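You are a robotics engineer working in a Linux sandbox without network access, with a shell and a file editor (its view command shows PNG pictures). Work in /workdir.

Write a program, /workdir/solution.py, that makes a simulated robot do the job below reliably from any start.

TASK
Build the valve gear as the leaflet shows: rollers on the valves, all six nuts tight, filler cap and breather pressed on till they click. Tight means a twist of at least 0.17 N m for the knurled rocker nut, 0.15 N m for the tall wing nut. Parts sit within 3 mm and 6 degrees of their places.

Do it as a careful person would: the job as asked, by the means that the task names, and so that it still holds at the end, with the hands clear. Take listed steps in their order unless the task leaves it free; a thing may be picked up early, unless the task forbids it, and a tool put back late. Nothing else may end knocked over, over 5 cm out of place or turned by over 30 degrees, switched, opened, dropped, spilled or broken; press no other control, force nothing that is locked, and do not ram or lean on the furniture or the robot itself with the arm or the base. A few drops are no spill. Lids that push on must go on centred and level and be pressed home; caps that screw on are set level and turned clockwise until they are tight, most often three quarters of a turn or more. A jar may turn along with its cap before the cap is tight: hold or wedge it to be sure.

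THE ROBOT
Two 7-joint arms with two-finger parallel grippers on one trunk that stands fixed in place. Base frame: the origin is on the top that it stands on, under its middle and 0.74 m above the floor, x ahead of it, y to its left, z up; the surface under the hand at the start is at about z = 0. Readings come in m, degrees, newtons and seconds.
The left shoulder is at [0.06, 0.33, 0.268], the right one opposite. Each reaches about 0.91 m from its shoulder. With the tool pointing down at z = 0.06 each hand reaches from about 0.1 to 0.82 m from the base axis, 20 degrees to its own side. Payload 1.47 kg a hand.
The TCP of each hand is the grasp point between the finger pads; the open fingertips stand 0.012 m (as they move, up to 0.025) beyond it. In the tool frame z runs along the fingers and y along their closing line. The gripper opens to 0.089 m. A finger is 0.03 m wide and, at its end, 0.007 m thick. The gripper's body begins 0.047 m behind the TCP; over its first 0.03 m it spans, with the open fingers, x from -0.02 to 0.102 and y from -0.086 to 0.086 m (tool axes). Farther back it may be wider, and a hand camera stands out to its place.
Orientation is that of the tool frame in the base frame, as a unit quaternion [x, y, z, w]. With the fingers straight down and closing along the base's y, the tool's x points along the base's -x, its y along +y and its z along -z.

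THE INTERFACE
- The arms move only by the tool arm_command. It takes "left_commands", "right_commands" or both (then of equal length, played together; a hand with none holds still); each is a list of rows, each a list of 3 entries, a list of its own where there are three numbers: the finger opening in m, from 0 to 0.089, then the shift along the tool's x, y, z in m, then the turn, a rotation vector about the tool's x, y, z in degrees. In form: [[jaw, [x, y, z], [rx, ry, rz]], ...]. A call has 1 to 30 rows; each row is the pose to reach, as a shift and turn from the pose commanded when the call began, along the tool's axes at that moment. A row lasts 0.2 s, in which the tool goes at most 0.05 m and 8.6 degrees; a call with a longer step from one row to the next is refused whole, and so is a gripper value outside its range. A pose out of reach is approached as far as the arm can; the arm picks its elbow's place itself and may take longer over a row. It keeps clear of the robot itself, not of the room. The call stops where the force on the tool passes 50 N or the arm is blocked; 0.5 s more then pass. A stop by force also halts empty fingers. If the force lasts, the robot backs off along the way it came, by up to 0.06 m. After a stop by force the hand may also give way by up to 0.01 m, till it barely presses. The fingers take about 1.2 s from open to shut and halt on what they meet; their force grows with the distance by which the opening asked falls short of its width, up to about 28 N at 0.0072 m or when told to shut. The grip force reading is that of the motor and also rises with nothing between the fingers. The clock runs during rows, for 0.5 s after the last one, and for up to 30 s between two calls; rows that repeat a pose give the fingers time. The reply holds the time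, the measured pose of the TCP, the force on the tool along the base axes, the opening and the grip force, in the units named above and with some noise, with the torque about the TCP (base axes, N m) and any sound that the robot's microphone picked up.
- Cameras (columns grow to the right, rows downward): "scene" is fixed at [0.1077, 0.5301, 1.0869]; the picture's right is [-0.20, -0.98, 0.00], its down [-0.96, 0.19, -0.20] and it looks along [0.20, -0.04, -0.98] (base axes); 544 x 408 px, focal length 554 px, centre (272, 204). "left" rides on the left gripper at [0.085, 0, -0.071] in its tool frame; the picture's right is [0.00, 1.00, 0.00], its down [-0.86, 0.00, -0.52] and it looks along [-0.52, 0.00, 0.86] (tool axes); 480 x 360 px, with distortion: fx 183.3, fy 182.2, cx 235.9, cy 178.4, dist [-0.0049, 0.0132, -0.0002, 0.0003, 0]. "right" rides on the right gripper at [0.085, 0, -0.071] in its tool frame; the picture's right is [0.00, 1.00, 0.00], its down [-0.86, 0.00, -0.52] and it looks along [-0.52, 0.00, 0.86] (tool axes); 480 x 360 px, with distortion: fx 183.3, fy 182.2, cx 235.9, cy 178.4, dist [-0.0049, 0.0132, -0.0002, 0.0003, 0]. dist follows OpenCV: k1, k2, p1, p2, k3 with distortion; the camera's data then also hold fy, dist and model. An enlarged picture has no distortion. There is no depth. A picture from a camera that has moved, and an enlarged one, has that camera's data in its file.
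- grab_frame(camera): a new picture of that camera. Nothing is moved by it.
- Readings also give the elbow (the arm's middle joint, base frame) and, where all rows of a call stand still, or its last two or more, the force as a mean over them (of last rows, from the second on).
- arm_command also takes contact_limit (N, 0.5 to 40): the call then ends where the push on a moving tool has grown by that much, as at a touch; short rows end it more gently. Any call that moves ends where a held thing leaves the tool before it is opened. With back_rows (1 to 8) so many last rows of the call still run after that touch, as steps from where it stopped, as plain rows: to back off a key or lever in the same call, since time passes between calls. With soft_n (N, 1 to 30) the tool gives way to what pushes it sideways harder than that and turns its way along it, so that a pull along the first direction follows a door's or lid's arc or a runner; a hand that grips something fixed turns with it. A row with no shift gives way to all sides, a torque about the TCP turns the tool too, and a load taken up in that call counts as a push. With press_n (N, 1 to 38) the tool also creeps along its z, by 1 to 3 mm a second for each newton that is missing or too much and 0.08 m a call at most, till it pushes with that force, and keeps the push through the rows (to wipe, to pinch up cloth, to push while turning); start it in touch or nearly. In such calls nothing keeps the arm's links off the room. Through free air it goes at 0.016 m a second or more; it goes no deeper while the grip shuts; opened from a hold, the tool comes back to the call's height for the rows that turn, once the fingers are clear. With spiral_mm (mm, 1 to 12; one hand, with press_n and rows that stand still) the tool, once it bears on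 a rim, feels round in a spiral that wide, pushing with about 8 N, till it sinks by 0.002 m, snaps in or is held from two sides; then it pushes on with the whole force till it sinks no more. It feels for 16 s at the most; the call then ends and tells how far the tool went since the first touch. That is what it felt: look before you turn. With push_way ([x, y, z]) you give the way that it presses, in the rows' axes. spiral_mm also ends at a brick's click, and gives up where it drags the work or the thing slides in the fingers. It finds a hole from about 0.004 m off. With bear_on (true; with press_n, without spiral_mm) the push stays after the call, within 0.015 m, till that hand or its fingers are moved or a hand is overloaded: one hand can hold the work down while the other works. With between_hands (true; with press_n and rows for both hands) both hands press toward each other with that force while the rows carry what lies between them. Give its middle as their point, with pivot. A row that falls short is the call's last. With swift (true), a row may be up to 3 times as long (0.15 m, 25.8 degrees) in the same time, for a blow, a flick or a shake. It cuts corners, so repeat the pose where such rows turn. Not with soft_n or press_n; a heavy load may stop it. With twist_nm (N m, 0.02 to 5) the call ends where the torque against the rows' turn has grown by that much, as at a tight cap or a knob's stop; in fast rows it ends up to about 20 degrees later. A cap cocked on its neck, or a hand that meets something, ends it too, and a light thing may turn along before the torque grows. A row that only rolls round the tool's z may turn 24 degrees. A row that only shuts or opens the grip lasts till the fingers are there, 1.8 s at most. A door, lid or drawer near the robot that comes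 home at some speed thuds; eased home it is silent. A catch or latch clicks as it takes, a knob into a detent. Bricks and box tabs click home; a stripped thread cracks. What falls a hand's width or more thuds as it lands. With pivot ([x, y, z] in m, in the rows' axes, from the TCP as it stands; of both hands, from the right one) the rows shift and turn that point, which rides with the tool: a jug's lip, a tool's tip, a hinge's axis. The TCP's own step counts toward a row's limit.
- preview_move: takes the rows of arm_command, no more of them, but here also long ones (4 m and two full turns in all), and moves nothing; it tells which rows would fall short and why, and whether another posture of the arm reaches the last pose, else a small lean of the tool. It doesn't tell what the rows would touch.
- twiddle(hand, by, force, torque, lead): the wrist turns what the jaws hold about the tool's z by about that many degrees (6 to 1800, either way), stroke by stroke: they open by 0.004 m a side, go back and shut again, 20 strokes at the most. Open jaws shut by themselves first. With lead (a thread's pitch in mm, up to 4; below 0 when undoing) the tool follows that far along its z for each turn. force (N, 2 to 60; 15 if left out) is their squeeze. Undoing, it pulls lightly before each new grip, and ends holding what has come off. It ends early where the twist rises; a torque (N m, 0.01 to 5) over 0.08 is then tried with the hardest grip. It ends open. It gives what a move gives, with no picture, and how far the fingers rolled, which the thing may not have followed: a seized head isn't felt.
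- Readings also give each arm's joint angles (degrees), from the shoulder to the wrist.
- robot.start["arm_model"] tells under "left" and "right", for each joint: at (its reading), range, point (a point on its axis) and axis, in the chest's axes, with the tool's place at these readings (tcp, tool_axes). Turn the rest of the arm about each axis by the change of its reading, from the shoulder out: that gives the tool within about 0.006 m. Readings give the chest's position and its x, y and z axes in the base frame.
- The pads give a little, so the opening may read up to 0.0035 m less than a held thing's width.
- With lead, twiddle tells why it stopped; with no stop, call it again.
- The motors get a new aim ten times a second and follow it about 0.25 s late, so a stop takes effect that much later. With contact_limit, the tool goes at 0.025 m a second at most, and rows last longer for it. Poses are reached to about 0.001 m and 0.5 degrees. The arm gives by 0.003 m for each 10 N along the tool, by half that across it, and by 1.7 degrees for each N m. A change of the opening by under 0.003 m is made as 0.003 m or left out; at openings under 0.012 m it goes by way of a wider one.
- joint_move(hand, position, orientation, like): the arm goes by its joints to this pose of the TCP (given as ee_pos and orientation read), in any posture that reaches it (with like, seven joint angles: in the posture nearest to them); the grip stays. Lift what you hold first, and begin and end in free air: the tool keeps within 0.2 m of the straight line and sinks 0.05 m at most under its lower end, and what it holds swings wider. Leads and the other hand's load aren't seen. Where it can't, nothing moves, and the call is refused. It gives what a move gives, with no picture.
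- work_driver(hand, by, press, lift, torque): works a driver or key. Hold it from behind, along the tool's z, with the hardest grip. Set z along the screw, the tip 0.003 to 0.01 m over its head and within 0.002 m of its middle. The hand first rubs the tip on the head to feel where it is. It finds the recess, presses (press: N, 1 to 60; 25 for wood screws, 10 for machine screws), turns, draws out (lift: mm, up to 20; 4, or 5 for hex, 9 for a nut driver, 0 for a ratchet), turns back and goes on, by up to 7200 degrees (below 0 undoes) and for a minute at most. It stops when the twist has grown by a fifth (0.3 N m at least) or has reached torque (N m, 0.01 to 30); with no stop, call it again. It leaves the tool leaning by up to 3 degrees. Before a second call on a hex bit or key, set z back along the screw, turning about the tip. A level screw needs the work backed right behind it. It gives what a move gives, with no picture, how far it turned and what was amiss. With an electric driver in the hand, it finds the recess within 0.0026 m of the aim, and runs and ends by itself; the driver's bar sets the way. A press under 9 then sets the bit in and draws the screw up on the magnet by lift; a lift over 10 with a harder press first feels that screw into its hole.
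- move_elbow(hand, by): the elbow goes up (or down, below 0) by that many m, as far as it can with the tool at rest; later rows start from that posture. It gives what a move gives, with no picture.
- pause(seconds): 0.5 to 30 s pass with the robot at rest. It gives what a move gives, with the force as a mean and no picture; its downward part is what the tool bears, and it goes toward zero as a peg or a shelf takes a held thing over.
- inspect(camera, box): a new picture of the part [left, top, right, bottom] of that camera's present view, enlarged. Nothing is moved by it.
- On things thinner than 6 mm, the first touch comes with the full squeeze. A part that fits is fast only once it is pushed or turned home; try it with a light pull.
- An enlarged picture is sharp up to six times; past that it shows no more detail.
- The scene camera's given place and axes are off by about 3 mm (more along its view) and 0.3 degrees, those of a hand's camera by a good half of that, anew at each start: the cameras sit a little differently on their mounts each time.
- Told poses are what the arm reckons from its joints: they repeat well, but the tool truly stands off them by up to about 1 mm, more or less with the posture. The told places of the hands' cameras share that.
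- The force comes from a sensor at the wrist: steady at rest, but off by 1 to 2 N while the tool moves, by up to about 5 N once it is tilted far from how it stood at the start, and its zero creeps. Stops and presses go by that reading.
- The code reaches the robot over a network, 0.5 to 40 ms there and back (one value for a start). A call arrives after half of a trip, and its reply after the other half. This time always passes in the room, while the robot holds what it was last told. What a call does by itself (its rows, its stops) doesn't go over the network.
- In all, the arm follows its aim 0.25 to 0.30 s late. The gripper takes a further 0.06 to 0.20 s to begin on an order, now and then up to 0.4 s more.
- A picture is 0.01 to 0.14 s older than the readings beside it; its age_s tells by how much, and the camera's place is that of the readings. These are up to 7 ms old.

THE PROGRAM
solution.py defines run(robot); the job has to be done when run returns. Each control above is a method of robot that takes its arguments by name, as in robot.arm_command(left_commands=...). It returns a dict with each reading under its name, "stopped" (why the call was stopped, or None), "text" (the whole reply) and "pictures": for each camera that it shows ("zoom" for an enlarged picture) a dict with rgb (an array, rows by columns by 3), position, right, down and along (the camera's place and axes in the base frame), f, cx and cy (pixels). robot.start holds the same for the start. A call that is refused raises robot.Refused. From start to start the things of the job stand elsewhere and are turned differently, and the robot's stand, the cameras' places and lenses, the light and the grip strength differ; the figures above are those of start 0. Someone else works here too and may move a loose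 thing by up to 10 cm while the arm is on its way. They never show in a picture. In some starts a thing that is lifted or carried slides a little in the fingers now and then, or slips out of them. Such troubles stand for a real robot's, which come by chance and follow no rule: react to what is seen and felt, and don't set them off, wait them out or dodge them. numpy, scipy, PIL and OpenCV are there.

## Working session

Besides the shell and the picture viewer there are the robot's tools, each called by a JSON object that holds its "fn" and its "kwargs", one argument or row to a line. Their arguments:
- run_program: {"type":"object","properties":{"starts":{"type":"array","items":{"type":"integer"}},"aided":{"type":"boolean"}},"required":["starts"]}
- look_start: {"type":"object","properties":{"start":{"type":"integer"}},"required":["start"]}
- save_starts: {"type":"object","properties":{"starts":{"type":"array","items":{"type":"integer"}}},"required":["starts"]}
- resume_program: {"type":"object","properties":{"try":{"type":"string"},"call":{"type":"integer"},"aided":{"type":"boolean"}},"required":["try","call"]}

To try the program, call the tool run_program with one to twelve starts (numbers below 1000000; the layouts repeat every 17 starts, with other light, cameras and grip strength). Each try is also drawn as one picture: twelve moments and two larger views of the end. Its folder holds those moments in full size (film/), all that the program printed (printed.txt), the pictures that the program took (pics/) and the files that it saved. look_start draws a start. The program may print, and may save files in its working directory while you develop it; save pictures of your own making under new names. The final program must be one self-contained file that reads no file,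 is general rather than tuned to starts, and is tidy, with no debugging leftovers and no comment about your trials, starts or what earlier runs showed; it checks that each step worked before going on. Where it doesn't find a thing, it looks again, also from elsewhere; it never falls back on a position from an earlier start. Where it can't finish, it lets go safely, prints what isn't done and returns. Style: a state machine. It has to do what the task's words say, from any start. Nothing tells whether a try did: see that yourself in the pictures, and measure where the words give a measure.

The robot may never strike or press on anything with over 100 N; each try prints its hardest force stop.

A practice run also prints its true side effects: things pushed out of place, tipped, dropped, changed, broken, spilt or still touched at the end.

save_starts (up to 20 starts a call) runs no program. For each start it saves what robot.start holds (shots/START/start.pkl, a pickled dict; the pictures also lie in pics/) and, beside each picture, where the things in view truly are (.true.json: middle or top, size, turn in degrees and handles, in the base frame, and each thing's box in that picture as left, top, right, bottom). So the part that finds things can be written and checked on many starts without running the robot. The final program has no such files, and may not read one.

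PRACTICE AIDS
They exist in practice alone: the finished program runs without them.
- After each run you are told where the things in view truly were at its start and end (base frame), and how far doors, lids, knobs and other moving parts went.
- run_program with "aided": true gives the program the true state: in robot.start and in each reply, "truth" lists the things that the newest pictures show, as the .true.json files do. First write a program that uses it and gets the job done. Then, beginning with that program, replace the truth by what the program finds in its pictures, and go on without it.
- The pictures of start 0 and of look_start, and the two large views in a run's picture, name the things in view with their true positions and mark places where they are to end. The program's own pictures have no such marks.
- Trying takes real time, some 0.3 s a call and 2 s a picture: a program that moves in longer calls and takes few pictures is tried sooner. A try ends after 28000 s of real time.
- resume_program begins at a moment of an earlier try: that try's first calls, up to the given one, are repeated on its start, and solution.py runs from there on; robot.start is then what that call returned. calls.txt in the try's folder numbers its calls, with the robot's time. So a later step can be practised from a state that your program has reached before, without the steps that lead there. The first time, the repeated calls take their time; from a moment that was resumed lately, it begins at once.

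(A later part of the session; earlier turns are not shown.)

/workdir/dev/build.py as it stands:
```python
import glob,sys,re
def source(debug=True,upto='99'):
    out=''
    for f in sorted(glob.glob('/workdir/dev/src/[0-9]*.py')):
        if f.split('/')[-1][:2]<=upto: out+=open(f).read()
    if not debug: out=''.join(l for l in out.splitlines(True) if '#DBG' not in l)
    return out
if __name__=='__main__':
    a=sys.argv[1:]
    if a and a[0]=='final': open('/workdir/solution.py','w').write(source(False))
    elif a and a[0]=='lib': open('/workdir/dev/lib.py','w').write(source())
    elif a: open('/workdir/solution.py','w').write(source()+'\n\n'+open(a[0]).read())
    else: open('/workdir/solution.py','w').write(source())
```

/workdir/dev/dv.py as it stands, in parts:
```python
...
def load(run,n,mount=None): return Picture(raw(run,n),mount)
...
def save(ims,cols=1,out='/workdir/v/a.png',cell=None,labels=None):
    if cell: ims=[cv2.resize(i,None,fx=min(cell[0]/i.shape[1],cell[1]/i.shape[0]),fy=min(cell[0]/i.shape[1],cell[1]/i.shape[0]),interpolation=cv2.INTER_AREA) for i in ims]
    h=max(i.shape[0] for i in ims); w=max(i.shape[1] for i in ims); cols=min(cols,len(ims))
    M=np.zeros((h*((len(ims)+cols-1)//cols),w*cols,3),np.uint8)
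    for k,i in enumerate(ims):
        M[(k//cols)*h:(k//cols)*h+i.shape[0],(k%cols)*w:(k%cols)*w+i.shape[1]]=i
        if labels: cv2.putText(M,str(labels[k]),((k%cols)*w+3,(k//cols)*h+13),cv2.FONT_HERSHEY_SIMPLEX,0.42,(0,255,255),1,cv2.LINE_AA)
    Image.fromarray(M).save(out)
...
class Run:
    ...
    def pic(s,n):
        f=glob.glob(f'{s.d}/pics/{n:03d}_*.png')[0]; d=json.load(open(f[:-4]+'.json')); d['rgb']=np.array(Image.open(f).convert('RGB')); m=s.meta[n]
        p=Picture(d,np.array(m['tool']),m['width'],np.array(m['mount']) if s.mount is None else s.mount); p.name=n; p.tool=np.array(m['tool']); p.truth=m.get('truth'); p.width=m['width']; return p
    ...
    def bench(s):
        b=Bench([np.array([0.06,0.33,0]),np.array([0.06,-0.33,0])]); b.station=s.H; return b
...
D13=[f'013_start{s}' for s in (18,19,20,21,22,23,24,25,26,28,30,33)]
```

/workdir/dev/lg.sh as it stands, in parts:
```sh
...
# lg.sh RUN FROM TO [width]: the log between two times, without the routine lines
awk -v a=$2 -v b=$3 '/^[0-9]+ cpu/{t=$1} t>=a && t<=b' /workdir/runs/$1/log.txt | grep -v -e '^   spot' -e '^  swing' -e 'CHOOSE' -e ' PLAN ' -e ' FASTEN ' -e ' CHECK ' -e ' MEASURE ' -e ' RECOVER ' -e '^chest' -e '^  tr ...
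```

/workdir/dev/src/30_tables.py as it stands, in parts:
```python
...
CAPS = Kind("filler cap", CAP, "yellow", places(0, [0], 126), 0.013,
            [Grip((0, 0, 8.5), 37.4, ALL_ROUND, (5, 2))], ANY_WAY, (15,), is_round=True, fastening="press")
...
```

```bash
cd /workdir && sed -n 175,480p runs/018_start10/log.txt | grep -v -e ' PLAN ' -e 'CHOOSE' -e ' MEASURE ' -e ' CHECK ' -e ' FASTEN ' | sed 's/stopped in row [0-9]* (left hand): the force on the tool changed by as much as was asked.*/TOUCH/' | cut -c1-200 | sed -n 75,260p
```

```text
  plan seat (287.7,628.4,31.6) yaw 81.7 tilt 0.3v pitch 0 open 0.034 0.7
512 cpu45 PICK 10 knurled nut
  swing (376.8,608.7,85.2) yaw -176.2 tilt 27.8v [  8.  18. -40. 125. -14.  56. 158.] -> (287.5,628.3,200.0) yaw 81.7 tilt 0.3v [-53. -16.  -0. 139.   0.  57.  29.] 31
  pre-grasp 374 <(288.1,629.1,0.4) yaw 6.7 tilt 0.3 m108 e0.79 t0.93> [ 0.3  0.7 -0.2]
  gripped 0.0228 [0.1 0.2 0.1] [-0.8  0.2 -0.4]
  true [ 0.4 -0.1  0.5] yaw 166 tilt 0/0.3
  hold 380 <(287.6,629.0,55.1) yaw 6.7 tilt 0.2 m105 e0.73 t0.98> [-0.1 -0.  -0. ] [ 0.   0.1 -0. ] <(287.6,629.7,55.2) yaw 6.9 tilt 2.3 m113 e0.79 t0.98> [ 0.6 -0.1 -0.1] [ 0.6  2.3 -0.2]
529 cpu46 FIT 10 knurled nut
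  true [-0.1 -0.1 -0.4] yaw 167 tilt 0/0.2
  hold 385 <(289.9,432.1,111.8) yaw -44.7 tilt 0.2 m93 e0.68 t0.92> [-0.2 -0.1  0.2] [ 0.  0. -0.] <(288.6,431.6,110.2) yaw -44.3 tilt 0.9 m100 e0.72 t0.94> [-1.5 -0.3  1.9] [ 0.4  0.7 -0.4]
  head <(289.1,492.4,-0.1) yaw 0.2 tilt 0.1 m498 e0.61 t0.74> [-0.4  0.4 -0.3] error 0.4
  lowered 0 to 7.9 [-0.7  0.3  0.4] [-0.06, -0.02, -0.01] TOUCH
  twiddle (290.0,431.8,127.8) yaw 179.9 tilt 0.5v 1110.0 None
  twiddle (289.2,432.0,124.2) yaw 179.5 tilt 0.3v 900.0 None
  twiddle (289.4,432.3,123.7) yaw -124.2 tilt 0.7v 133.0 the twist at the wrist rose to the torque asked for
  check 395 <(289.1,432.3,92.7) yaw -44.4 tilt 3.0 m100 e0.72 t0.93> [-0.7  0.3 -1.5] [1.6 2.6 0.3]
  swing (203.1,714.8,122.0) yaw -79.2 tilt 6.6v [   4.  -19.  -74.  143.  -30.   39. -127.] -> (224.7,769.0,200.0) yaw -74.5 tilt 26.6v [ -69.   24.   -1.   89.   -0.   94. -147.] 31
  examined knurled nut [397, 402] <(217.0,681.3,-0.7) yaw 6.3 tilt 0.2 m187 e0.75 t0.89> from (217.1,681.2,-0.7) yaw 0.5 tilt 3.4
  plan seat (217.0,681.2,32.8) yaw -83.7 tilt 0.2v pitch 0 open 0.034 0.5
697 cpu49 PICK 9 knurled nut
  pre-grasp 405 <(216.8,681.8,-0.7) yaw 6.3 tilt 0.2 m96 e0.73 t0.92> [-0.2  0.5 -0. ]
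  gripped 0.0228 [-0.1  0.4  0.8] [-0.3  0.4  0.3]
  true [0.3 0.7 0.9] yaw -7 tilt 0/0.2
  hold 411 <(216.9,681.8,53.7) yaw 6.3 tilt 0.2 m94 e0.66 t0.95> [-0.5 -0.2  0. ] [-0.   0.1 -0. ] <(217.0,681.8,53.4) yaw 6.2 tilt 1.8 m100 e0.70 t0.97> [-0.4 -0.4  0.3] [0.5 2.  0.1]
710 cpu49 FIT 9 knurled nut
  true [0.9 0.9 0.5] yaw -7 tilt 0/0.3
  hold 415 <(288.9,471.8,112.1) yaw 135.2 tilt 0.3 m92 e0.66 t0.94> [-0.3  0.  -0. ] [-0.   0.1  0. ] <(289.5,472.4,112.4) yaw 135.2 tilt 2.3 m97 e0.69 t0.95> [ 0.5  0.1 -0.3] [-0.2  2.4  0. ]
  head <(289.1,492.1,0.3) yaw 0.2 tilt 0.2 m468 e0.59 t0.68> [-0.4  0.1  0.1] error 0.6
  lowered 0 to 6.1 [0.  0.1 0.7] [-0.02, 0.03, 0.01] TOUCH
  twiddle (289.5,472.1,129.8) yaw -175.6 tilt 0.8v 1120.0 None
  twiddle (289.6,471.5,126.1) yaw -175.8 tilt 1.0v 900.0 None
  twiddle (289.5,471.6,125.2) yaw -92.1 tilt 0.9v 133.0 the twist at the wrist rose to the torque asked for
  check 425 <(289.5,470.8,94.9) yaw 136.2 tilt 3.6 m112 e0.79 t0.96> [-0.2 -1.2  0.7] [-3.5  0.9  1. ]
  swing (289.1,471.4,185.0) yaw -92.1 tilt 0.9v [   0.  -44.  -29.  157.  -22.   66. -104.] -> (256.9,859.0,200.0) yaw -92.1 tilt 6.0v [ -69.   15.    0.  104.   -3.   56. -159.] 31
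  examined knurled nut [430, 432] <(253.4,825.2,-0.9) yaw 17.3 tilt 0.3 m170 e0.70 t0.81> from (254.9,824.6,-0.6) yaw -0.3 tilt 4.2
  plan seat (253.3,825.3,30.1) yaw -57.7 tilt 0.3v pitch 0 open 0.034 0.2
881 cpu52 PICK 8 knurled nut
  pre-grasp 435 <(252.6,825.2,-0.8) yaw 17.4 tilt 0.2 m96 e0.71 t0.91> [-0.8 -0.1  0.1]
  gripped 0.0224 [ 0.  -0.1  0.4] [0.4 0.5 0.6]
  true [0.  0.4 1.2] yaw 177 tilt 0/0.2
  hold 442 <(252.8,826.3,54.3) yaw 17.4 tilt 0.3 m101 e0.69 t1.00> [-0.7 -0.2  0.1] [-0.   0.1 -0. ] <(252.9,826.3,54.1) yaw 17.4 tilt 1.6 m103 e0.71 t1.00> [-0.7 -0.3  0.3] [-0.1  1.4 -0. ]
893 cpu52 FIT 8 knurled nut
  true [1.4 0.8 1.4] yaw 177 tilt 0/0.2
  hold 446 <(289.6,512.1,112.1) yaw 135.1 tilt 0.2 m96 e0.68 t0.95> [-0.1  0.   0.1] [-0.   0.1 -0. ] <(290.0,512.5,112.3) yaw 135.0 tilt 1.7 m100 e0.71 t0.96> [ 0.4  0.2 -0.1] [-0.5  1.6  0.1]
  head <(289.5,492.4,0.3) yaw 0.2 tilt 0.1 m529 e0.58 t0.71> [-0.   0.5  0.1] error 0.3
  lowered 0 to 9.7 [0.4 0.  0.2] [0.0, 0.08, -0.02] TOUCH
  twiddle (289.1,511.7,132.3) yaw -170.2 tilt 0.3v 1130.0 None
  twiddle (289.7,511.9,129.7) yaw -171.1 tilt 0.4v 900.0 None
  twiddle (288.9,511.8,129.0) yaw 45.9 tilt 0.4v 377.0 the twist at the wrist rose to the torque asked for
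  check 456 <(289.7,513.2,94.7) yaw 136.2 tilt 4.0 m103 e0.73 t0.95> [0.2 1.2 0.5] [ 3.9 -0.9  1. ]
  examined knurled nut [458, 460] <(85.0,667.6,1.3) yaw 16.8 tilt 0.2 m172 e0.76 t0.75> from (85.2,666.7,-0.4) yaw -0.5 tilt 4.1
  plan seat (84.9,667.6,32.3) yaw 31.8 tilt 0.2v pitch 0 open 0.034 0.2
1079 cpu54 PICK 7 knurled nut
  pre-grasp 464 <(85.1,667.5,1.3) yaw 16.9 tilt 0.2 m90 e0.67 t0.90> [ 0.1 -0.1 -0. ]
  gripped 0.0228 [0.2 0.2 0.5] [-0.2 -0.2 -0.1]
  true [ 0.2  1.1 -0.6] yaw -163 tilt 0/0.2
  hold 470 <(84.9,668.2,55.7) yaw 16.9 tilt 0.3 m96 e0.80 t0.78> [ 0.2 -0.2  0.5] [-0.   0.1 -0. ] <(84.3,667.8,54.5) yaw 17.0 tilt 1.4 m104 e0.86 t0.80> [-0.6 -0.2  1.7] [-0.2  1.1 -0.1]
1091 cpu55 FIT 7 knurled nut
  true [ 0.8  0.  -1.2] yaw -163 tilt 1/0.3
  hold 474 <(289.3,551.8,112.7) yaw 45.1 tilt 0.3 m88 e0.63 t0.93> [-0.1  0.2  0.1] [-0.  0. -0.] <(288.4,550.4,110.4) yaw 45.4 tilt 0.8 m98 e0.69 t0.96> [-1.7 -0.   2.4] [ 0.   1.  -0.3]
  head <(289.6,492.3,0.3) yaw 0.2 tilt 0.0 m771 e0.58 t0.75> [0.1 0.4 0.1] error 0.5
  lowered 0 to 7.9 [0.4 0.2 0.2] [-0.06, 0.07, -0.02] TOUCH
  twiddle (289.7,551.6,129.5) yaw -160.2 tilt 1.0v 1120.0 None
  twiddle (289.6,552.0,125.6) yaw -160.5 tilt 0.3v 900.0 None
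  twiddle (289.3,552.4,124.4) yaw -93.5 tilt 0.2v 132.0 the twist at the wrist rose to the torque asked for
  check 484 <(289.7,550.6,95.2) yaw 45.9 tilt 3.8 m107 e0.76 t0.96> [ 0.4 -1.4  1. ] [-3.7 -0.7  0.8]
  swing (454.2,679.0,241.2) yaw -93.4 tilt 5.9v [   6.   12.  -49.  106.    4.   63. -138.] -> (406.6,798.2,206.2) yaw -97.9 tilt 27.4v [ -62.   38.   -1.   68.   22.   91. -160.] 31
  examined gasket [486, 489] <(450.0,676.9,12.4) yaw 0.2 tilt 1.0 m3074 e0.74 t0.99> from (449.5,683.1,7.1) yaw 0.5 tilt 1.1
  plan seat (493.4,677.0,35.4) yaw -89.8 tilt 1.0v pitch 0 open 0.02 0.2
1257 cpu58 PICK 6 gasket
  pre-grasp 492 <(449.5,677.2,11.4) yaw 0.1 tilt 0.9 m1320 e0.75 t0.98> [-0.4  0.3 -1. ]
  gripped 0.0082 [ 0.5 -0.1  0.3] [ 0.1 -0.   0.3]
  true [0.4 0.6 1. ] yaw -0 tilt 0/0.7
  hold 498 <(449.6,677.5,66.1) yaw 0.2 tilt 0.6 m1018 e0.74 t0.96> [-0.1 -0.  -0.1] [ 0.1  0.1 -0.1] <(449.6,677.5,66.6) yaw 0.2 tilt 0.1 m1031 e0.75 t0.96> [-0.1 -0.1 -0.6] [ 0.8  0.1 -0.2]
1270 cpu58 FIT 6 gasket
  true [0.4 0.5 0.3] yaw -0 tilt 1/0.3
  hold 502 <(289.9,491.5,80.5) yaw 0.2 tilt 0.4 m944 e0.74 t0.93> [ 0.1 -0.3  0.2] [ 0.2  0.  -0. ] <(289.9,491.4,80.7) yaw 0.2 tilt 0.7 m946 e0.75 t0.93> [ 0.1 -0.3 -0. ] [ 0.6  0.  -0. ]
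  head <(289.1,492.1,0.2) yaw 0.2 tilt 0.0 m-123 e0.38 t0.33> [-0.5  0.1  0. ] error 0.9
  lowered 0 to 13.6 [ 0.6 -1.1  1.1] [0.0, 0.09, -0.01] None
  check 507 <(290.4,491.9,50.1) yaw 0.3 tilt 1.9 m954 e0.71 t0.97> [ 0.8 -0.1 -0.1] [0.8 1.8 0. ]
  examined cover [509, 511] <(426.6,384.6,0.7) yaw 9.3 tilt 0.0 m2940 e0.71 t0.88> from (425.4,386.3,-0.4) yaw 9.8 tilt 2.4
  plan seat (426.6,384.7,93.4) yaw -125.7 tilt 0.0v pitch 0 open 0.04 0.1
1289 cpu62 PICK 5 cover
  pre-grasp 514 <(425.9,384.9,0.3) yaw 9.7 tilt 0.0 m1316 e0.65 t0.90> [-0.6  0.3 -0.3]
  gripped 0.0272 [0.1 0.  0.7] [ 0.1 -0.3 -0.3]
  true [ 1.  -0.1 -0.1] yaw -1 tilt 0/0.0
  hold 520 <(426.0,385.1,55.8) yaw 9.5 tilt 0.2 m1145 e0.62 t0.92> [ 0.  -0.   0.2] [-0.1  0.1  0.1] <(426.0,385.0,55.6) yaw 9.4 tilt 0.3 m1160 e0.62 t0.92> [ 0.  -0.   0.4] [-0.2  0.2  0.1]
1303 cpu62 FIT 5 cover
  true [ 0.2 -0.1  0.5] yaw 0 tilt 0/0.2
  hold 524 <(289.2,492.0,79.6) yaw -0.1 tilt 0.1 m1014 e0.58 t0.87> [ 0.6  0.5 -0.2] [-0.3  0.1  0. ] <(289.9,493.4,69.7) yaw -0.1 tilt 6.0 m599 e0.33 t0.87> [-0.9  1.   9.7] [-1.9  5.9 -0.1]
  head <(288.8,491.6,0.3) yaw 0.1 tilt 0.1 m141 e0.45 t0.47> [-0.8 -0.3  0. ] error 0.6
  lowered 0 to 0.2 [1.3 0.7 2. ] [-0.08, 0.11, 0.0] None
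  check 530 <(289.8,491.5,53.8) yaw 0.1 tilt 0.0 m1000 e0.65 t0.80> [ 0.2 -0.5 -0.4] [ 0.  -0.1 -0.1]
  examined wing nut [532, 534] <(253.8,215.5,22.1) yaw 0.2 tilt 0.2 m290 e0.65 t0.83> from (254.6,215.8,22.4) yaw 0.2 tilt 0.0
  examined filler cap [536, 538] <(253.6,271.7,20.5) yaw -35.6 tilt 0.3 m401 e0.77 t0.99> from (254.9,271.5,22.4) yaw 0.4 tilt 0.8
  plan seat (253.7,215.2,112.9) yaw 0.2 tilt 0.2v pitch 0 open 0.02 0.6
1328 cpu64 PICK 4 wing nut
  pre-grasp 541 <(253.2,215.7,22.2) yaw -0.3 tilt 0.1 m120 e0.61 t0.89> [-0.6  0.3  0.1]
  gripped 0.0082 [0.3 0.3 0. ] [0.4 0.2 0.2]
  true [ 37.  217.3 -14.5] yaw 105 tilt 0/0.1
  hold 547 <(253.1,215.7,76.9) yaw -0.1 tilt 0.1 m100 e0.60 t0.67> [0.1 0.1 0.1] [-0.2 -0.1 -0.2] <(250.9,215.6,72.5) yaw -0.2 tilt 0.4 m108 e0.64 t0.66> [-2.1  0.2  4.4] [-0.2  0.4 -0.2]
1343 cpu65 FIT 4 wing nut
  swing (253.3,215.6,168.0) yaw -0.3 tilt 0.2v [-21. -70.  45. 163.  42.  82.  -9.] -> (290.1,395.9,219.7) yaw 0.0 tilt 0.2v [  9. -52. -20. 157. -16.  74.   1.] 31
  true [ -0.3  37.4 -17.7] yaw 105 tilt 0/0.4
  hold 553 <(290.7,395.5,80.1) yaw -0.4 tilt 0.3 m109 e0.57 t0.78> [ 0.2 -0.   0.1] [-0.1 -0.2  0.3] <(292.8,395.4,84.0) yaw -0.7 tilt 0.7 m95 e0.55 t0.76> [ 2.3  0.1 -3.7] [-0.3  0.3  0.6]
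  head <(289.1,492.0,0.1) yaw 0.3 tilt 0.1 m394 e0.53 t0.67> [-0.5 -0.  -0.1] error 1.1
  lowered 0 to 14.7 [ 0.2  0.2 -0.5] [-0.03, 0.06, -0.02] TOUCH
  spiral to 5.2 the tool's z of: [220.0, -250.0]
the left tool went since the first touch: [-0.0001, 0.0, -0.0006]
chest position: [0.0001, 0.0, 0.2682]
chest axes: [[1.0, 0.0, 0.0], [0.0, 1.0, 0.0], [0.0, 0.0, 1.0]]
  stroke (289.3,396.1,154.5) yaw -178.6 tilt 0.3v 4.7 [-2.3  5.3  4.7] [0.08, -0.13, -0.01] None
  stroke (289.4,396.5,154.2) yaw -179.0 tilt 0.6v 4.4 [ 1.3 -0.8  0.3] [-0.02, 0.05, -0.04] None
  stroke (289.2,396.1,153.7) yaw -178.7 tilt 0.7v 3.9 [ 0.7 -0.8  0.5] [0.02, 0.1, -0.03] None
  stroke (289.7,396.3,153.5) yaw -179.0 tilt 0.6v 3.7 [ 2.5 -0.2  0.6] [0.01, 0.04, -0.01] None
  stroke (289.4,396.2,152.9) yaw -179.1 tilt 0.5v 3.1 [ 0.6 -0.6  1.3] [-0.06, 0.01, -0.01] None
  stroke (289.5,396.3,152.5) yaw -179.2 tilt 0.6v 2.7 [ 4.5 -1.2  0.1] [0.01, 0.23, -0.01] None
  stroke (290.1,396.3,152.3) yaw -179.1 tilt 0.5v 2.5 [ 7.4 -0.1  0.3] [0.0, 0.21, -0.01] None
  stroke (290.8,396.4,151.5) yaw -178.5 tilt 0.8v 1.7 [10.3 -0.5  0.1] [0.03, 0.03, -0.02] None
  stroke (291.1,396.4,150.8) yaw -178.7 tilt 1.1v 1.0 [13.  -2.8  0. ] [0.01, -0.09, 0.01] None
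  stroke (290.5,396.6,150.9) yaw -179.2 tilt 0.9v 1.1 [ 9.6 -0.1  0.3] [0.07, 0.1, -0.01] None
  stroke (290.8,396.2,149.9) yaw -179.2 tilt 0.8v 0.1 [9.9 1.  0.3] [0.04, 0.05, 0.0] None
  stroke (291.0,396.5,150.1) yaw -179.1 tilt 0.8v 0.3 [ 1.4 -0.6 -0.1] [0.05, 0.08, -0.1] stopped in row 9 (left hand): the torque grew by the amount asked; the commanded pose is now the measured one
   nip (291.1,396.3,150.1) yaw 177.0 tilt 0.6v [0.05, 0.09, 0.05] None
   nip (291.1,396.2,150.1) yaw 173.1 tilt 0.7v [-0.01, 0.04, 0.06] None
   nip (291.1,396.1,150.1) yaw 169.3 tilt 0.7v [0.0, 0.13, 0.08] None
   nip (291.0,396.0,150.1) yaw 165.2 tilt 0.8v [-0.14, -0.16, 0.19] None
   nip (291.0,396.0,150.1) yaw 161.4 tilt 1.1v [-0.13, -0.16, 0.26] None
  check 622 <(288.1,396.3,58.8) yaw -179.1 tilt 1.7 m23 e0.34 t0.52> [-1.9  0.3  0.1] [0.1 1.7 0.7]
  examined wing nut [624, 626] <(252.8,325.5,22.3) yaw 0.1 tilt 0.2 m321 e0.70 t0.80> from (254.2,325.8,22.3) yaw 0.2 tilt 0.0
  plan seat (253.0,325.4,113.0) yaw -179.9 tilt 0.2v pitch 0 open 0.02 1.1
1490 cpu66 PICK 3 wing nut
  pre-grasp 629 <(252.8,325.3,22.4) yaw -0.4 tilt 0.2 m130 e0.70 t0.81> [ 0.  -0.2  0.1]
  gripped 0.0082 [ 0.3 -0.2  0.2] [ 0.1  0.2 -0.2]
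  true [ 37.8 107.5 -15.1] yaw 105 tilt 0/0.2
  hold 635 <(252.3,325.6,77.3) yaw -0.5 tilt 0.1 m73 e0.59 t0.51> [-0.2  0.1  0.3] [ 0.1 -0.1  0.2] <(253.3,325.6,75.2) yaw -0.6 tilt 1.1 m77 e0.61 t0.51> [-1.1  0.1  2.4] [0.2 0.9 0.3]
1501 cpu66 FIT 3 wing nut
  swing (252.5,325.5,168.1) yaw 179.4 tilt 0.1v [  49.  -78.  -40.  167.  -39.   88. -140.] -> (289.3,587.8,219.4) yaw -179.8 tilt 0.1v [-48. -24.   0. 142.  -0.  62. 132.] 31
  true [  0.8 -35.3 -18.1] yaw -135 tilt 0/0.4
  hold 643 <(289.5,587.8,80.5) yaw 0.4 tilt 0.3 m87 e0.52 t0.69> [-0.5 -0.7  0.1] [ 0.2  0.  -0.3] <(301.2,588.4,82.6) yaw -0.9 tilt 5.9 m83 e0.47 t0.76> [-12.2  -0.1  -2. ] [-0.1 -6.1  1. ]
  head <(289.1,491.9,0.6) yaw 0.1 tilt 0.2 m298 e0.49 t0.58> [-0.5 -0.1  0.4] error 0.6
  lowered 0 to 5.9 [ 0.5 -0.3  0.4] [-0.04, 0.08, -0.01] TOUCH
  stroke (289.1,587.8,155.4) yaw 0.6 tilt 0.3v 5.9 [ 0.2 -3.1  0.5] [-0.05, -0.21, -0.02] None
  stroke (289.4,587.9,155.2) yaw 0.5 tilt 0.5v 5.8 [3.1 0.4 0.1] [0.02, -0.18, -0.01] None
  stroke (289.5,587.8,154.2) yaw -0.0 tilt 0.6v 4.8 [3.8 0.8 0.5] [0.02, -0.11, 0.0] None
  stroke (289.7,587.9,154.0) yaw 0.5 tilt 0.5v 4.6 [-0.2  0.4  0.5] [-0.01, -0.16, -0.01] None
  stroke (289.6,587.8,153.8) yaw 0.2 tilt 0.4v 4.4 [ 0.1 -0.1  0.4] [-0.01, -0.21, -0.03] None
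  stroke (289.9,587.8,152.7) yaw -0.0 tilt 0.6v 3.3 [2.7 0.5 0.2] [0.0, -0.21, -0.02] None
  stroke (290.1,587.7,151.8) yaw -0.1 tilt 0.4v 2.4 [2.7 0.9 0.1] [-0.04, -0.27, -0.04] None
  stroke (289.7,587.8,151.5) yaw -0.2 tilt 0.6v 2.1 [ 3.9 -2.2  0.2] [0.0, -0.17, -0.01] None
  stroke (290.0,587.6,150.9) yaw -0.0 tilt 0.5v 1.5 [3.  0.2 0.3] [-0.02, -0.34, -0.02] None
  stroke (290.7,587.7,150.1) yaw -0.2 tilt 0.5v 0.7 [3.6 2.1 0. ] [-0.02, -0.2, -0.01] None
  stroke (291.5,587.7,150.6) yaw -0.1 tilt 0.9v 1.2 [9.8 1.3 0.3] [0.0, -0.31, -0.01] None
  stroke (290.5,587.6,149.4) yaw -0.2 tilt 0.7v -0.0 [4.9 1.3 0.5] [-0.08, -0.37, 0.05] None
  stroke (287.3,588.4,149.4) yaw 166.7 tilt 1.0v -0.1 [-0.1  0.5  0.4] [0.0, 0.07, -0.19] stopped in row 3 (left hand): the torque grew by the amount asked; the commanded pose is now the measured one
   nip (287.1,588.4,149.5) yaw 163.2 tilt 0.9v [0.0, 0.07, 0.12] None
   nip (287.2,588.6,149.5) yaw 159.3 tilt 0.9v [-0.01, 0.09, 0.17] None
   nip (287.2,588.7,149.5) yaw 155.5 tilt 0.9v [-0.02, 0.12, 0.25] None
  check 714 <(289.5,587.7,58.9) yaw 0.8 tilt 0.5 m31 e0.35 t0.55> [ 0.3 -0.3  0.4] [-0.4 -0.1  0.5]
1634 cpu67 SEARCH 2 wing nut
   spot 716 [144. 296.] 21 breather <(358.6,546.3,1.1) yaw -0.2 tilt 4.7 m40 e0.52 t0.70> False
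known: r cap [254, 272, 28] 0.68; d nut [364, 551, 7] 0.36;
TROUBLE SEARCH no breather is in sight
1661 cpu69 RECOVER 2 wing nut
```

```bash
cd /workdir && sed -n 1,60p runs/018_start3/log.txt | cut -c1-220 | grep -e spot -e known -e examined; grep -n -e "examined rocker" -e "examined breath" runs/018_start3/log.txt | cut -c1-200; cat dev/dv.py; ls runs/018_start3
```

```text
   spot 8 [248. 193.] 262 cover <(430.8,334.3,-4.3) yaw 7.9 tilt 2.9 m915 e0.43 t0.82> True
   spot 8 [368. 192.] 248 gasket <(450.8,679.2,5.9) yaw -179.8 tilt 0.6 m1169 e0.69 t0.99> True
   spot 21 [108. 350.] 47 pushrod guide <(273.7,739.1,11.9) yaw 133.8 tilt 87.4 m-25 e0.18 t0.14> False
   spot 21 [228. 303.] 69 rocker <(128.3,667.5,0.6) yaw 148.4 tilt 4.9 m169 e0.45 t0.89> True
   spot 21 [ 36. 265.] 72 breather <(343.7,599.3,11.5) yaw -83.8 tilt 88.7 m15 e0.55 t0.51> True
   spot 21 [273. 217.] 31 knurled nut <(74.2,568.3,-1.6) yaw -0.9 tilt 6.8 m76 e0.65 t0.94> True
   spot 21 [180. 162.] 32 knurled nut <(176.4,509.9,-1.9) yaw 1.5 tilt 9.0 m81 e0.68 t0.95> True
   spot 21 [-11. 199.] 27 knurled nut <(386.8,553.8,14.8) yaw 0.0 tilt 0.0v m3 e0.13 t0.11> False
   spot 24 [264. 234.] 31 knurled nut <(401.6,816.8,-1.7) yaw 0.0 tilt 7.1 m65 e0.56 t0.92> True
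   spot 24 [379. 163.] 67 rocker <(282.2,738.0,4.8) yaw 9.7 tilt 2.7 m156 e0.45 t0.90> True
   spot 26 [256. 350.] 30 pushrod guide <(389.7,506.6,-0.3) yaw 112.7 tilt 0.7 m61 e0.50 t0.98> True
   spot 26 [360. 248.] 41 breather <(272.5,365.7,2.3) yaw 8.7 tilt 9.7 m84 e0.51 t0.93> True
   spot 26 [401. 160.] 67 filler cap <(256.2,270.4,23.7) yaw -1.5 tilt 1.4 m201 e0.66 t0.93> True
   spot 29 [324. 266.] 67 filler cap <(346.4,623.2,21.4) yaw -16.9 tilt 84.0v m89 e0.47 t0.99> True
   spot 29 [306. 200.] 32 breather <(370.3,547.0,-0.5) yaw 0.5 tilt 6.0 m27 e0.51 t0.53> True
   spot 29 [206. 162.] 67 pushrod guide <(472.6,513.8,2.9) yaw 23.9 tilt 1.8 m203 e0.70 t1.00> True
   spot 29 [303. 257.] 21 filler cap <(357.9,621.3,18.7) yaw -24.6 tilt 86.3v m53 e0.50 t0.83> True
   spot 32 [204. 116.] 74 rocker <(157.2,763.9,-1.8) yaw 131.9 tilt 3.4 m201 e0.59 t0.93> True
   spot 43 [ 11. 354.] 27 knurled nut <(422.6,635.7,18.3) yaw 0.1 tilt 3.1v m2 e0.23 t0.42> False
   spot 45 [228. -16.] 27 knurled nut <(239.0,599.5,20.4) yaw 0.5 tilt 5.7v m10 e0.52 t0.18> False
known: shrod [326, 211, 39] 0.00; shrod [326, 251, 39] 0.00; shrod [326, 291, 39] 0.00; shrod [326, 331, 39] 0.00; g nut [254, 216, 61] 0.00; g nut [254, 326, 61] 0.00; cover [433, 335, 38] 0.35; asket [451, 679, 8] 0.69
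   spot 49 [182.  37.] 18 knurled nut <(286.8,771.4,19.0) yaw -0.0 tilt 2.4v m37 e0.20 t0.99> False
   spot 49 [290.  36.] 17 knurled nut <(287.3,656.8,18.8) yaw 0.5 tilt 1.4v m38 e0.21 t0.97> False
   spot 52 [369. 343.] 33 rocker <(243.4,630.7,21.0) yaw -1.8 tilt 4.0v m34 e0.40 t0.71> True
   spot 52 [242. 295.] 17 knurled nut <(325.5,782.0,16.7) yaw 177.6 tilt 80.2v m36 e0.34 t0.81> False
   spot 52 [359. 289.] 19 knurled nut <(334.7,638.8,15.5) yaw -168.1 tilt 87.7v m-2 e0.33 t0.36> False
   spot 52 [277. 288.] 39 rocker <(324.4,737.2,23.6) yaw -0.3 tilt 4.3v m48 e0.44 t0.50> True
   spot 52 [310. 285.] 36 rocker <(324.6,698.1,23.3) yaw -1.2 tilt 6.5v m38 e0.36 t0.50> False
   spot 52 [340. 290.] 53 rocker <(333.1,671.5,15.4) yaw -179.3 tilt 88.4 m44 e0.37 t0.50> False
   spot 55 [286. 197.] 20 knurled nut <(338.7,256.2,0.0) yaw 0.0 tilt 0.0 m0 e0.00 t0.00> False
   spot 55 [ 25. 239.] 27 knurled nut <(473.4,491.7,13.8) yaw 117.1 tilt 83.2v m-12 e0.39 t0.11> False
   spot 57 [96. 52.] 27 knurled nut <(235.0,384.4,21.2) yaw 0.1 tilt 6.3v m14 e0.36 t0.42> False
known: shrod [326, 211, 39] 0.00; shrod [326, 251, 39] 0.00; shrod [326, 291, 39] 0.00; shrod [326, 331, 39] 0.00; g nut [254, 216, 61] 0.00; g nut [254, 326, 61] 0.00; cover [433, 335, 38] 0.35; asket [451, 679, 8] 0.69
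  examined pushrod [72, 77] <(326.1,209.8,4.1) yaw 6.0 tilt 0.1 m63 e0.54 t0.84> from (326.3,211.3,4.7) yaw 0.0 tilt 0.0
178:  examined breather [238, 240] <(369.1,551.4,19.6) yaw -1.8 tilt 13.5v m55 e0.45 t0.45> from (370.3,547.0,-0.5) yaw 0.5 tilt 6.0
210:  examined rocker [281, 283] <(156.7,763.3,-0.6) yaw 132.0 tilt 0.1 m507 e0.71 t0.92> from (157.2,763.9,-1.8) yaw 131.9 tilt 3.4
229:  examined rocker [308, 310] <(281.5,738.1,6.8) yaw 9.2 tilt 4.1 m507 e0.71 t0.93> from (282.2,738.0,4.8) yaw 9.7 tilt 2.7
231:  examined rocker [315, 317] <(324.3,723.3,6.0) yaw 1.5 tilt 67.8v m91 e0.46 t0.76> from (324.4,737.2,23.6) yaw -0.3 tilt 4.3v
251:  examined rocker [338, 340] <(127.6,667.6,-0.8) yaw 148.4 tilt 0.1 m522 e0.70 t0.94> from (128.3,667.5,0.6) yaw 148.4 tilt 4.9
269:  examined rocker [361, 363] <(247.6,619.3,0.7) yaw -0.5 tilt 79.2v m-86 e0.19 t0.36> from (243.4,630.7,21.0) yaw -1.8 tilt 4.0v
import sys,json,glob,pickle,time
sys.path.insert(0,'/workdir/dev')
import build
exec(compile(build.source(),'/workdir/dev/lib.py','exec'))
open('/workdir/dev/lib.py','w').write(build.source())
from PIL import Image
np.set_printoptions(precision=4,suppress=True,linewidth=170)
def rundir(run): return glob.glob(f'/workdir/runs/{run:03d}_*')[0]
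def raw(run,n):
    f=glob.glob(f'{rundir(run)}/pics/{n:03d}_*.png')[0]
    d=json.load(open(f[:-4]+'.json')); d['rgb']=np.array(Image.open(f).convert('RGB')); return d
def load(run,n,mount=None): return Picture(raw(run,n),mount)
def overlay(p,items,k=2,gain=1,crop=None,others=None):
    im=p.rgb if gain==1 else (255*(p.rgb/255.)**(1/gain)).astype(np.uint8)
    im=cv2.resize(im,None,fx=k,fy=k,interpolation=cv2.INTER_CUBIC); allp=[]
    for j,(s,T) in enumerate(items):
        _,px,n=p.outline(s,T,others); allp.append(px)
        for u in (px+0.5)*k-0.5: cv2.circle(im,tuple(np.round(u*16).astype(int).tolist()),14,[(0,255,255),(255,0,255),(0,255,0)][j%3],-1,cv2.LINE_AA,4)
    if crop is not None and len(np.vstack(allp)):
        a=np.vstack(allp); lo=np.maximum(0,(a.min(0)-crop)*k).astype(int); hi=((a.max(0)+crop)*k).astype(int); im=im[lo[1]:hi[1],lo[0]:hi[0]]
    return im
def save(ims,cols=1,out='/workdir/v/a.png',cell=None,labels=None):
    if cell: ims=[cv2.resize(i,None,fx=min(cell[0]/i.shape[1],cell[1]/i.shape[0]),fy=min(cell[0]/i.shape[1],cell[1]/i.shape[0]),interpolation=cv2.INTER_AREA) for i in ims]
    h=max(i.shape[0] for i in ims); w=max(i.shape[1] for i in ims); cols=min(cols,len(ims))
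    M=np.zeros((h*((len(ims)+cols-1)//cols),w*cols,3),np.uint8)
    for k,i in enumerate(ims):
        M[(k//cols)*h:(k//cols)*h+i.shape[0],(k%cols)*w:(k%cols)*w+i.shape[1]]=i
        if labels: cv2.putText(M,str(labels[k]),((k%cols)*w+3,(k//cols)*h+13),cv2.FONT_HERSHEY_SIMPLEX,0.42,(0,255,255),1,cv2.LINE_AA)
    Image.fromarray(M).save(out)
def say(*a): print(*a)
TR=pickle.load(open('/workdir/dev/truth.pkl','rb'))
class Run:
    def __init__(s,name):
        s.d=f'/workdir/runs/{name}'; s.start=int(name.split('start')[-1]); s.meta={}
        for l in open(s.d+'/pictures.txt'): m=eval(l); s.meta[m['n']]=m
        s.log=open(s.d+'/log.txt').read().split('\n'); s.mount=None; s.H=shift(*TR[s.start%17]['H'],0)
        if os.path.exists(s.d+'/cal.pkl'): s.H,s.mount=pickle.load(open(s.d+'/cal.pkl','rb'))
    def pic(s,n):
        f=glob.glob(f'{s.d}/pics/{n:03d}_*.png')[0]; d=json.load(open(f[:-4]+'.json')); d['rgb']=np.array(Image.open(f).convert('RGB')); m=s.meta[n]
        p=Picture(d,np.array(m['tool']),m['width'],np.array(m['mount']) if s.mount is None else s.mount); p.name=n; p.tool=np.array(m['tool']); p.truth=m.get('truth'); p.width=m['width']; return p
    def heads(s): return [s.pic(int(l.split()[1])) for l in s.log if l.startswith('head ')]
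    def survey(s): return [s.pic(int(l.split()[1])) for l in s.log if l[:1].isdigit()]
    def closes(s,name=''):
        for l in s.log:
            if l.startswith('close') and name in l:
                c=np.array(eval('['+l.split('[')[1])); ns=eval('['+l.split('[')[2]); nm=l[6:l.index('[')-1]
                th=[x for x in s.things() if x['name']==nm and span(x['centre'],c)<0.003]
                yield nm,c,(th[0] if th else None),[s.pic(n) for n in ns]
    def things(s): return pickle.load(open(s.d+'/things.pkl','rb'))
    def bench(s):
        b=Bench([np.array([0.06,0.33,0]),np.array([0.06,-0.33,0])]); b.station=s.H; return b
import os
D13=[f'013_start{s}' for s in (18,19,20,21,22,23,24,25,26,28,30,33)]
calls.txt
film
film.png
log.txt
pics
pictures.txt
printed.txt
solution.py
states.pkl
trace.txt
```

```bash
cd /workdir && cat dev/resume.py dev/ed.py dev/build.py; cat > dev/x1.py <<'E'
def prepare(job, state):
    job.bench.parts = [p for p in job.bench.parts if p.fitted or p.kind is CAPS]
    job.bench.mirages = []
    return state
E
python3 dev/resume.py 018_start10 1634 SEARCH dev/x1.py
```

```text
"""resume.py RUN TIME [STATE] [extra.py]: builds solution.py to go on from the checkpoint at that time"""
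import sys,pickle,base64,os
sys.path.insert(0,'/workdir/dev'); import build
def states(run):
    f=open(f'/workdir/runs/{run}/states.pkl','rb'); out=[]
    try:
        while True: out.append(pickle.load(f))
    except EOFError: return out
if __name__=='__main__':
    run,t=sys.argv[1],float(sys.argv[2]); rest=sys.argv[3:]
    extra=''.join(open(a).read() for a in rest if a.endswith('.py')); names=[a for a in rest if not a.endswith('.py')]
    d=min((d for d in states(run) if not names or d['state']==names[0]),key=lambda d:abs(d['t']-t))
    calls=[l.split() for l in open(f'/workdir/runs/{run}/calls.txt') if l[0].isdigit()]
    n=[c for c in calls if float(c[1])<=d['t']+0.051][-1]
    code=f'''

def run(robot):
    import base64
    job, state = restore(_pickle.loads(base64.b64decode({base64.b64encode(pickle.dumps(d))!r})), robot)
    job.arm.read(robot.start)
    if 'prepare' in globals(): state = prepare(job, state)
    job.run(state)
'''
    open('/workdir/solution.py','w').write(build.source()+code+'\n\n'+extra)
    print(d['t'],d['state'],d['steps'],'-> call',n)
def edit(p,*pairs):
    p='/workdir/dev/src/'+p; s=open(p).read()
    for a,b in pairs:
        assert s.count(a)==1,(p,a,s.count(a)); s=s.replace(a,b)
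    open(p,'w').write(s)
def between(p,start,end,new):
    p='/workdir/dev/src/'+p; s=open(p).read()
    assert s.count(start)==1,(p,start,s.count(start))
    i=s.index(start); j=s.index(end,i+1) if end else len(s)
    open(p,'w').write(s[:i]+new+s[j:])
import glob,sys,re
def source(debug=True,upto='99'):
    out=''
    for f in sorted(glob.glob('/workdir/dev/src/[0-9]*.py')):
        if f.split('/')[-1][:2]<=upto: out+=open(f).read()
    if not debug: out=''.join(l for l in out.splitlines(True) if '#DBG' not in l)
    return out
if __name__=='__main__':
    a=sys.argv[1:]
    if a and a[0]=='final': open('/workdir/solution.py','w').write(source(False))
    elif a and a[0]=='lib': open('/workdir/dev/lib.py','w').write(source())
    elif a: open('/workdir/solution.py','w').write(source()+'\n\n'+open(a[0]).read())
    else: open('/workdir/solution.py','w').write(source())
1633.7 SEARCH 2 -> call ['643', '1633.7', 's', 'inspect']
```

{"fn": "resume_program", "kwargs": {
  "try": "018_start10",
  "call": 643,
  "aided": true
}}

```text
start 10: the program ran to its end; ended at 1542 s after 1 calls; force stops 0; side effects: none; picture: runs/019_start10/film.png
truly, at the start (base frame, m): pushrod middle [0.326, 0.331, 0.039], turned -90.0 degrees; rocker arm middle [0.369, 0.833, 0.01], turned 96.0 degrees; pushrod middle [0.326, 0.291, 0.039], turned -90.0 degrees; rocker arm middle [0.116, 0.781, 0.01], turned 77.0 degrees; pushrod middle [0.326, 0.251, 0.039], turned -90.0 degrees; rocker arm middle [0.284, 0.742, 0.016], turned -74.0 degrees; pushrod middle [0.326, 0.211, 0.039], turned -90.0 degrees; rocker arm middle [0.202, 0.581, 0.01], turned -23.0 degrees; pushrod guide middle [0.118, 0.574, 0.005], turned 54.0 degrees; pushrod guide middle [0.137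, 0.465, 0.005], turned -77.0 degrees; cork gasket middle [0.45, 0.678, 0.014], turned -90.0 degrees; clear rocker cover middle [0.427, 0.385, 0.043], turned -81.0 degrees; knurled rocker nut middle [0.217, 0.682, 0.008], turned -91.0 degrees; knurled rocker nut middle [0.253, 0.826, 0.008], turned 104.0 degrees; knurled rocker nut middle [0.085, 0.668, 0.008], turned 124.0 degrees; knurled rocker nut middle [0.288, 0.629, 0.008], turned 83.0 degrees
truly, at the end (base frame, m): pushrod middle [0.315, 0.553, 0.049], turned -36.0 degrees; rocker arm middle [0.29, 0.433, 0.088], turned -90.0 degrees; pushrod middle [0.315, 0.512, 0.049], turned -83.0 degrees; rocker arm middle [0.29, 0.472, 0.088], turned -90.0 degrees; pushrod middle [0.315, 0.473, 0.049], turned -170.0 degrees; rocker arm middle [0.291, 0.552, 0.088], turned -91.0 degrees; pushrod middle [0.315, 0.433, 0.049], turned -135.0 degrees; rocker arm middle [0.29, 0.512, 0.088], turned -91.0 degrees; pushrod guide middle [0.315, 0.533, 0.055], turned 90.0 degrees; pushrod guide middle [0.316, 0.453, 0.055], turned -90.0 degrees; cork gasket middle [0.29, 0.493, 0.052], turned -90.0 degrees; clear rocker cover middle [0.29, 0.492, 0.097], turned -90.0 degrees; knurled rocker nut middle [0.29, 0.473, 0.101], turned 21.0 degrees; knurled rocker nut middle [0.29, 0.513, 0.101], turned -22.0 degrees; knurled rocker nut middle [0.085, 0.668, 0.008], turned 124.0 degrees; knurled rocker nut middle [0.29, 0.433, 0.101], turned 14.0 degrees
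Not done: breather (1), filler cap (1)
```

```bash
cd /workdir && cat runs/019_start10/log.txt | cut -c1-200 | head -30; cat runs/019_start10/printed.txt | head; tail -3 runs/019_start10/calls.txt; head -3 runs/019_start10/calls.txt; wc -l runs/019_start10/calls.txt; diff <(cut -d' ' -f1,2,4 runs/019_start10/calls.txt) <(cut -d' ' -f1,2,4 runs/018_start10/calls.txt) | head -20
```

```text
1511 cpu1 SEARCH 2 wing nut
view failed no clear way leads there
view failed no clear way leads there
view failed no clear way leads there
view failed no clear way leads there
view failed no clear way leads there
view failed no clear way leads there
view failed no clear way leads there
view failed no clear way leads there
view failed no clear way leads there
view failed no clear way leads there
view failed no clear way leads there
view failed no clear way leads there
view failed no clear way leads there
view failed no clear way leads there
view failed no clear way leads there
view failed no clear way leads there
view failed no clear way leads there
view failed no clear way leads there
view failed no clear way leads there
view failed no clear way leads there
view failed no clear way leads there
view failed no clear way leads there
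view failed no clear way leads there
view failed no clear way leads there
view failed no clear way leads there
view failed no clear way leads there
view failed no clear way leads there
view failed no clear way leads there
view failed no clear way leads there
Not done: breather (1), filler cap (1)
642 1510.7 s arm_command
643 1510.7 s inspect
644 1542.1 s arm_command
1 2.8 s joint_move
2 5.6 s joint_move
3 8.0 s joint_move
644 runs/019_start10/calls.txt
157c157
< 157 262.9 joint_move
---
> 157 263.0 joint_move
165c165
< 165 275.4 arm_command
---
> 165 275.5 arm_command
170,248c170,248
< 170 282.8 arm_command
< 171 284.6 arm_command
< 172 286.3 arm_command
< 173 288.1 arm_command
< 174 289.8 joint_move
< 175 291.8 arm_command
< 176 293.7 arm_command
< 177 295.6 arm_command
< 178 297.6 arm_command
< 179 300.1 joint_move
< 180 302.0 arm_command
```

View /workdir/runs/019_start10/film.png

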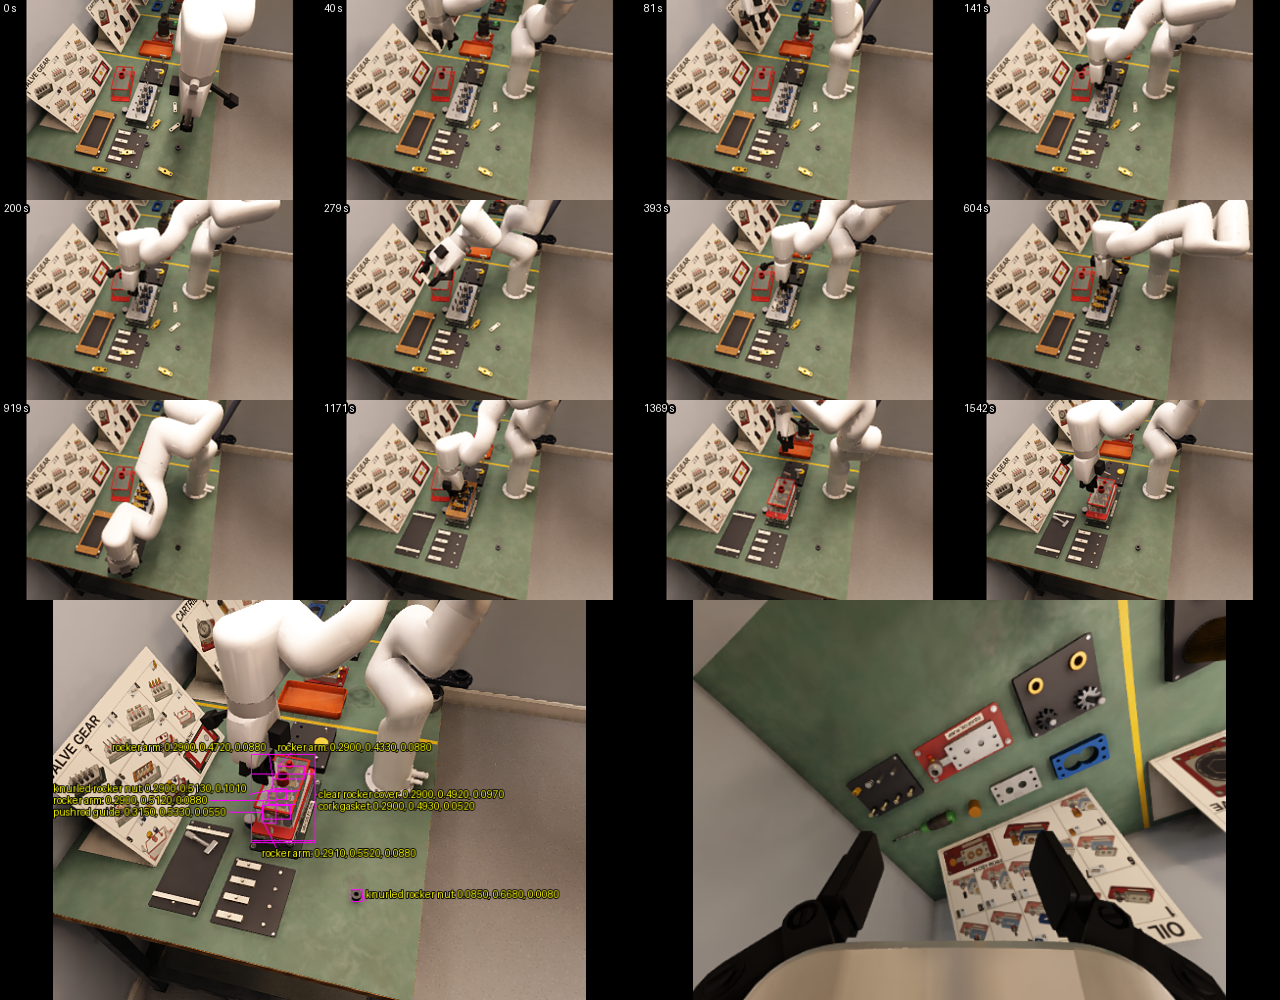

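```bash
cd /workdir && python3 - <<'E'
import pickle
TR=pickle.load(open('dev/truth.pkl','rb'))
print(TR[3].keys())
for k,v in TR[3].items(): print(k,str(v)[:600])
E
grep -h "close.*breath" runs/013_*/log.txt | head -20; ls runs/013_start20 runs/013_start20/pics | head -20
```

```text
dict_keys(['H', 'things'])
H [0.29  0.491]
things [{'name': 'pushrod', 'centre': [0.326, 0.33, 0.039], 'size': [0.008, 0.008, 0.07], 'yaw': -90.0, 'tilt': 0, 'foot_top_z': [0.004, 0.074], 'box': [84, 204, 100, 218]}, {'name': 'rocker arm', 'centre': [0.281, 0.738, 0.017], 'size': [0.021, 0.061, 0.02], 'yaw': -81.0, 'tilt': 4, 'foot_top_z': [0.005, 0.028], 'box': [234, 182, 242, 202]}, {'name': 'pushrod', 'centre': [0.326, 0.29, 0.039], 'size': [0.008, 0.008, 0.07], 'yaw': -90.0, 'tilt': 0, 'foot_top_z': [0.004, 0.074], 'box': [69, 204, 86, 218]}, {'name': 'rocker arm', 'centre': [0.127, 0.668, 0.01], 'size': [0.021, 0.061, 0.02], 'yaw': 58.0,
runs/013_start20:
cal.pkl
calls.txt
film
film.png
fits.pkl
log.txt
pics
pictures.txt
printed.txt
rivals.pkl
solution.py
spots.pkl
things.pkl
trace.txt

runs/013_start20/pics:
000_left.json
000_left.png
000_right.json
```

```bash
cd /workdir && cat > /tmp/a.py <<'E'
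from dv import *
import glob
seen={}
for d in sorted(glob.glob('runs/01[3-8]_*')):
    if not os.path.exists(d+'/pictures.txt'): continue
    for l in open(d+'/pictures.txt'):
        m=eval(l)
        for t in m.get('truth') or []:
            if any(k in t['name'] for k in ('breath','cap','wing')):
                seen.setdefault((d,t['name'],tuple(t['centre'])),(t,[]))[1].append(m['n'])
for k,(t,ns) in seen.items(): print(k[0],{a:b for a,b in t.items() if a!='box'},ns[:8])
E
./py /tmp/a.py | cut -c1-260 | head -40
```

```text
(no output)
```

```bash
cd /workdir && cat > /tmp/a.py <<'E'
from dv import *
ims=[]
r=Run('018_start3')
for n in (238,240): ims.append(r.pic(n).rgb)
import re
for d in D13:
    for l in open(f'runs/{d}/log.txt'):
        if l.startswith('close'): 
            print(d,l.strip()[:100])
save(ims,2,cell=(600,450))
E
./py /tmp/a.py | grep -v -e nut -e rocker -e guide | head -30
```

```text
013_start18 close cork gasket [0.424, 0.613, 0.01] [70, 72]
013_start18 close holder [0.29000000000000004, 0.17, 0.05] [89, 91]
013_start19 close holder [0.24000000000000002, -0.179, 0.05] [47, 49]
013_start19 close cork gasket [0.4, 0.228, 0.014] [65, 68]
013_start20 close cork gasket [0.45, 0.677, 0.014] [61, 63]
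013_start20 close holder [0.29000000000000004, 0.27, 0.05] [75, 77]
013_start20 close wing [0.25400000000000006, 0.32499999999999996, 0.06] [75, 77, 79, 82]
013_start20 close wing [0.25400000000000006, 0.32499999999999996, 0.06] [75, 77, 79, 82, 86, 88]
013_start20 close tray [0.29000000000000004, 0.712, 0.012] [120, 122, 125, 127]
013_start20 close tray [0.29000000000000004, 0.712, 0.012] [120, 122, 125, 127, 129, 134]
013_start21 close holder [0.24000000000000002, 0.22000000000000006, 0.05] [65, 67]
013_start21 close cork gasket [0.392, 0.575, 0.01] [107, 109]
013_start22 close holder [0.29000000000000004, -0.03, 0.05] [67, 69]
013_start22 close cork gasket [0.45, 0.377, 0.014] [120, 122]
013_start23 close cork gasket [0.45, 0.577, 0.014] [71, 73]
013_start23 close holder [0.29000000000000004, 0.171, 0.05] [104, 106]
013_start24 close holder [0.29000000000000004, 0.17, 0.05] [68, 71]
013_start24 close cork gasket [0.45, 0.578, 0.014] [103, 105]
013_start25 close cork gasket [0.45, 0.477, 0.014] [62, 64]
013_start25 close holder [0.29000000000000004, 0.07100000000000004, 0.05] [71, 73]
013_start26 close cork gasket [0.4, 0.727, 0.014] [59, 61]
013_start26 close tray [0.24000000000000002, 0.762, 0.012] [59, 61, 63, 66]
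013_start26 close tray [0.24000000000000002, 0.762, 0.012] [59, 61, 63, 66, 71, 73]
013_start26 close wing [0.20400000000000001, 0.375, 0.06] [99, 104, 106, 108]
013_start26 close wing [0.20400000000000001, 0.375, 0.06] [99, 104, 106, 108, 111, 113]
013_start26 close holder [0.24000000000000002, 0.32000000000000006, 0.05] [115, 118]
013_start28 close cork gasket [0.4, 0.527, 0.014] [63, 65]
013_start28 close holder [0.24000000000000002, 0.11999999999999997, 0.05] [108, 112]
013_start30 close cork gasket [0.442, 0.654, 0.014] [60, 62]
013_start30 close tray [0.29000000000000004, 0.713, 0.012] [60, 62, 66, 71]
```

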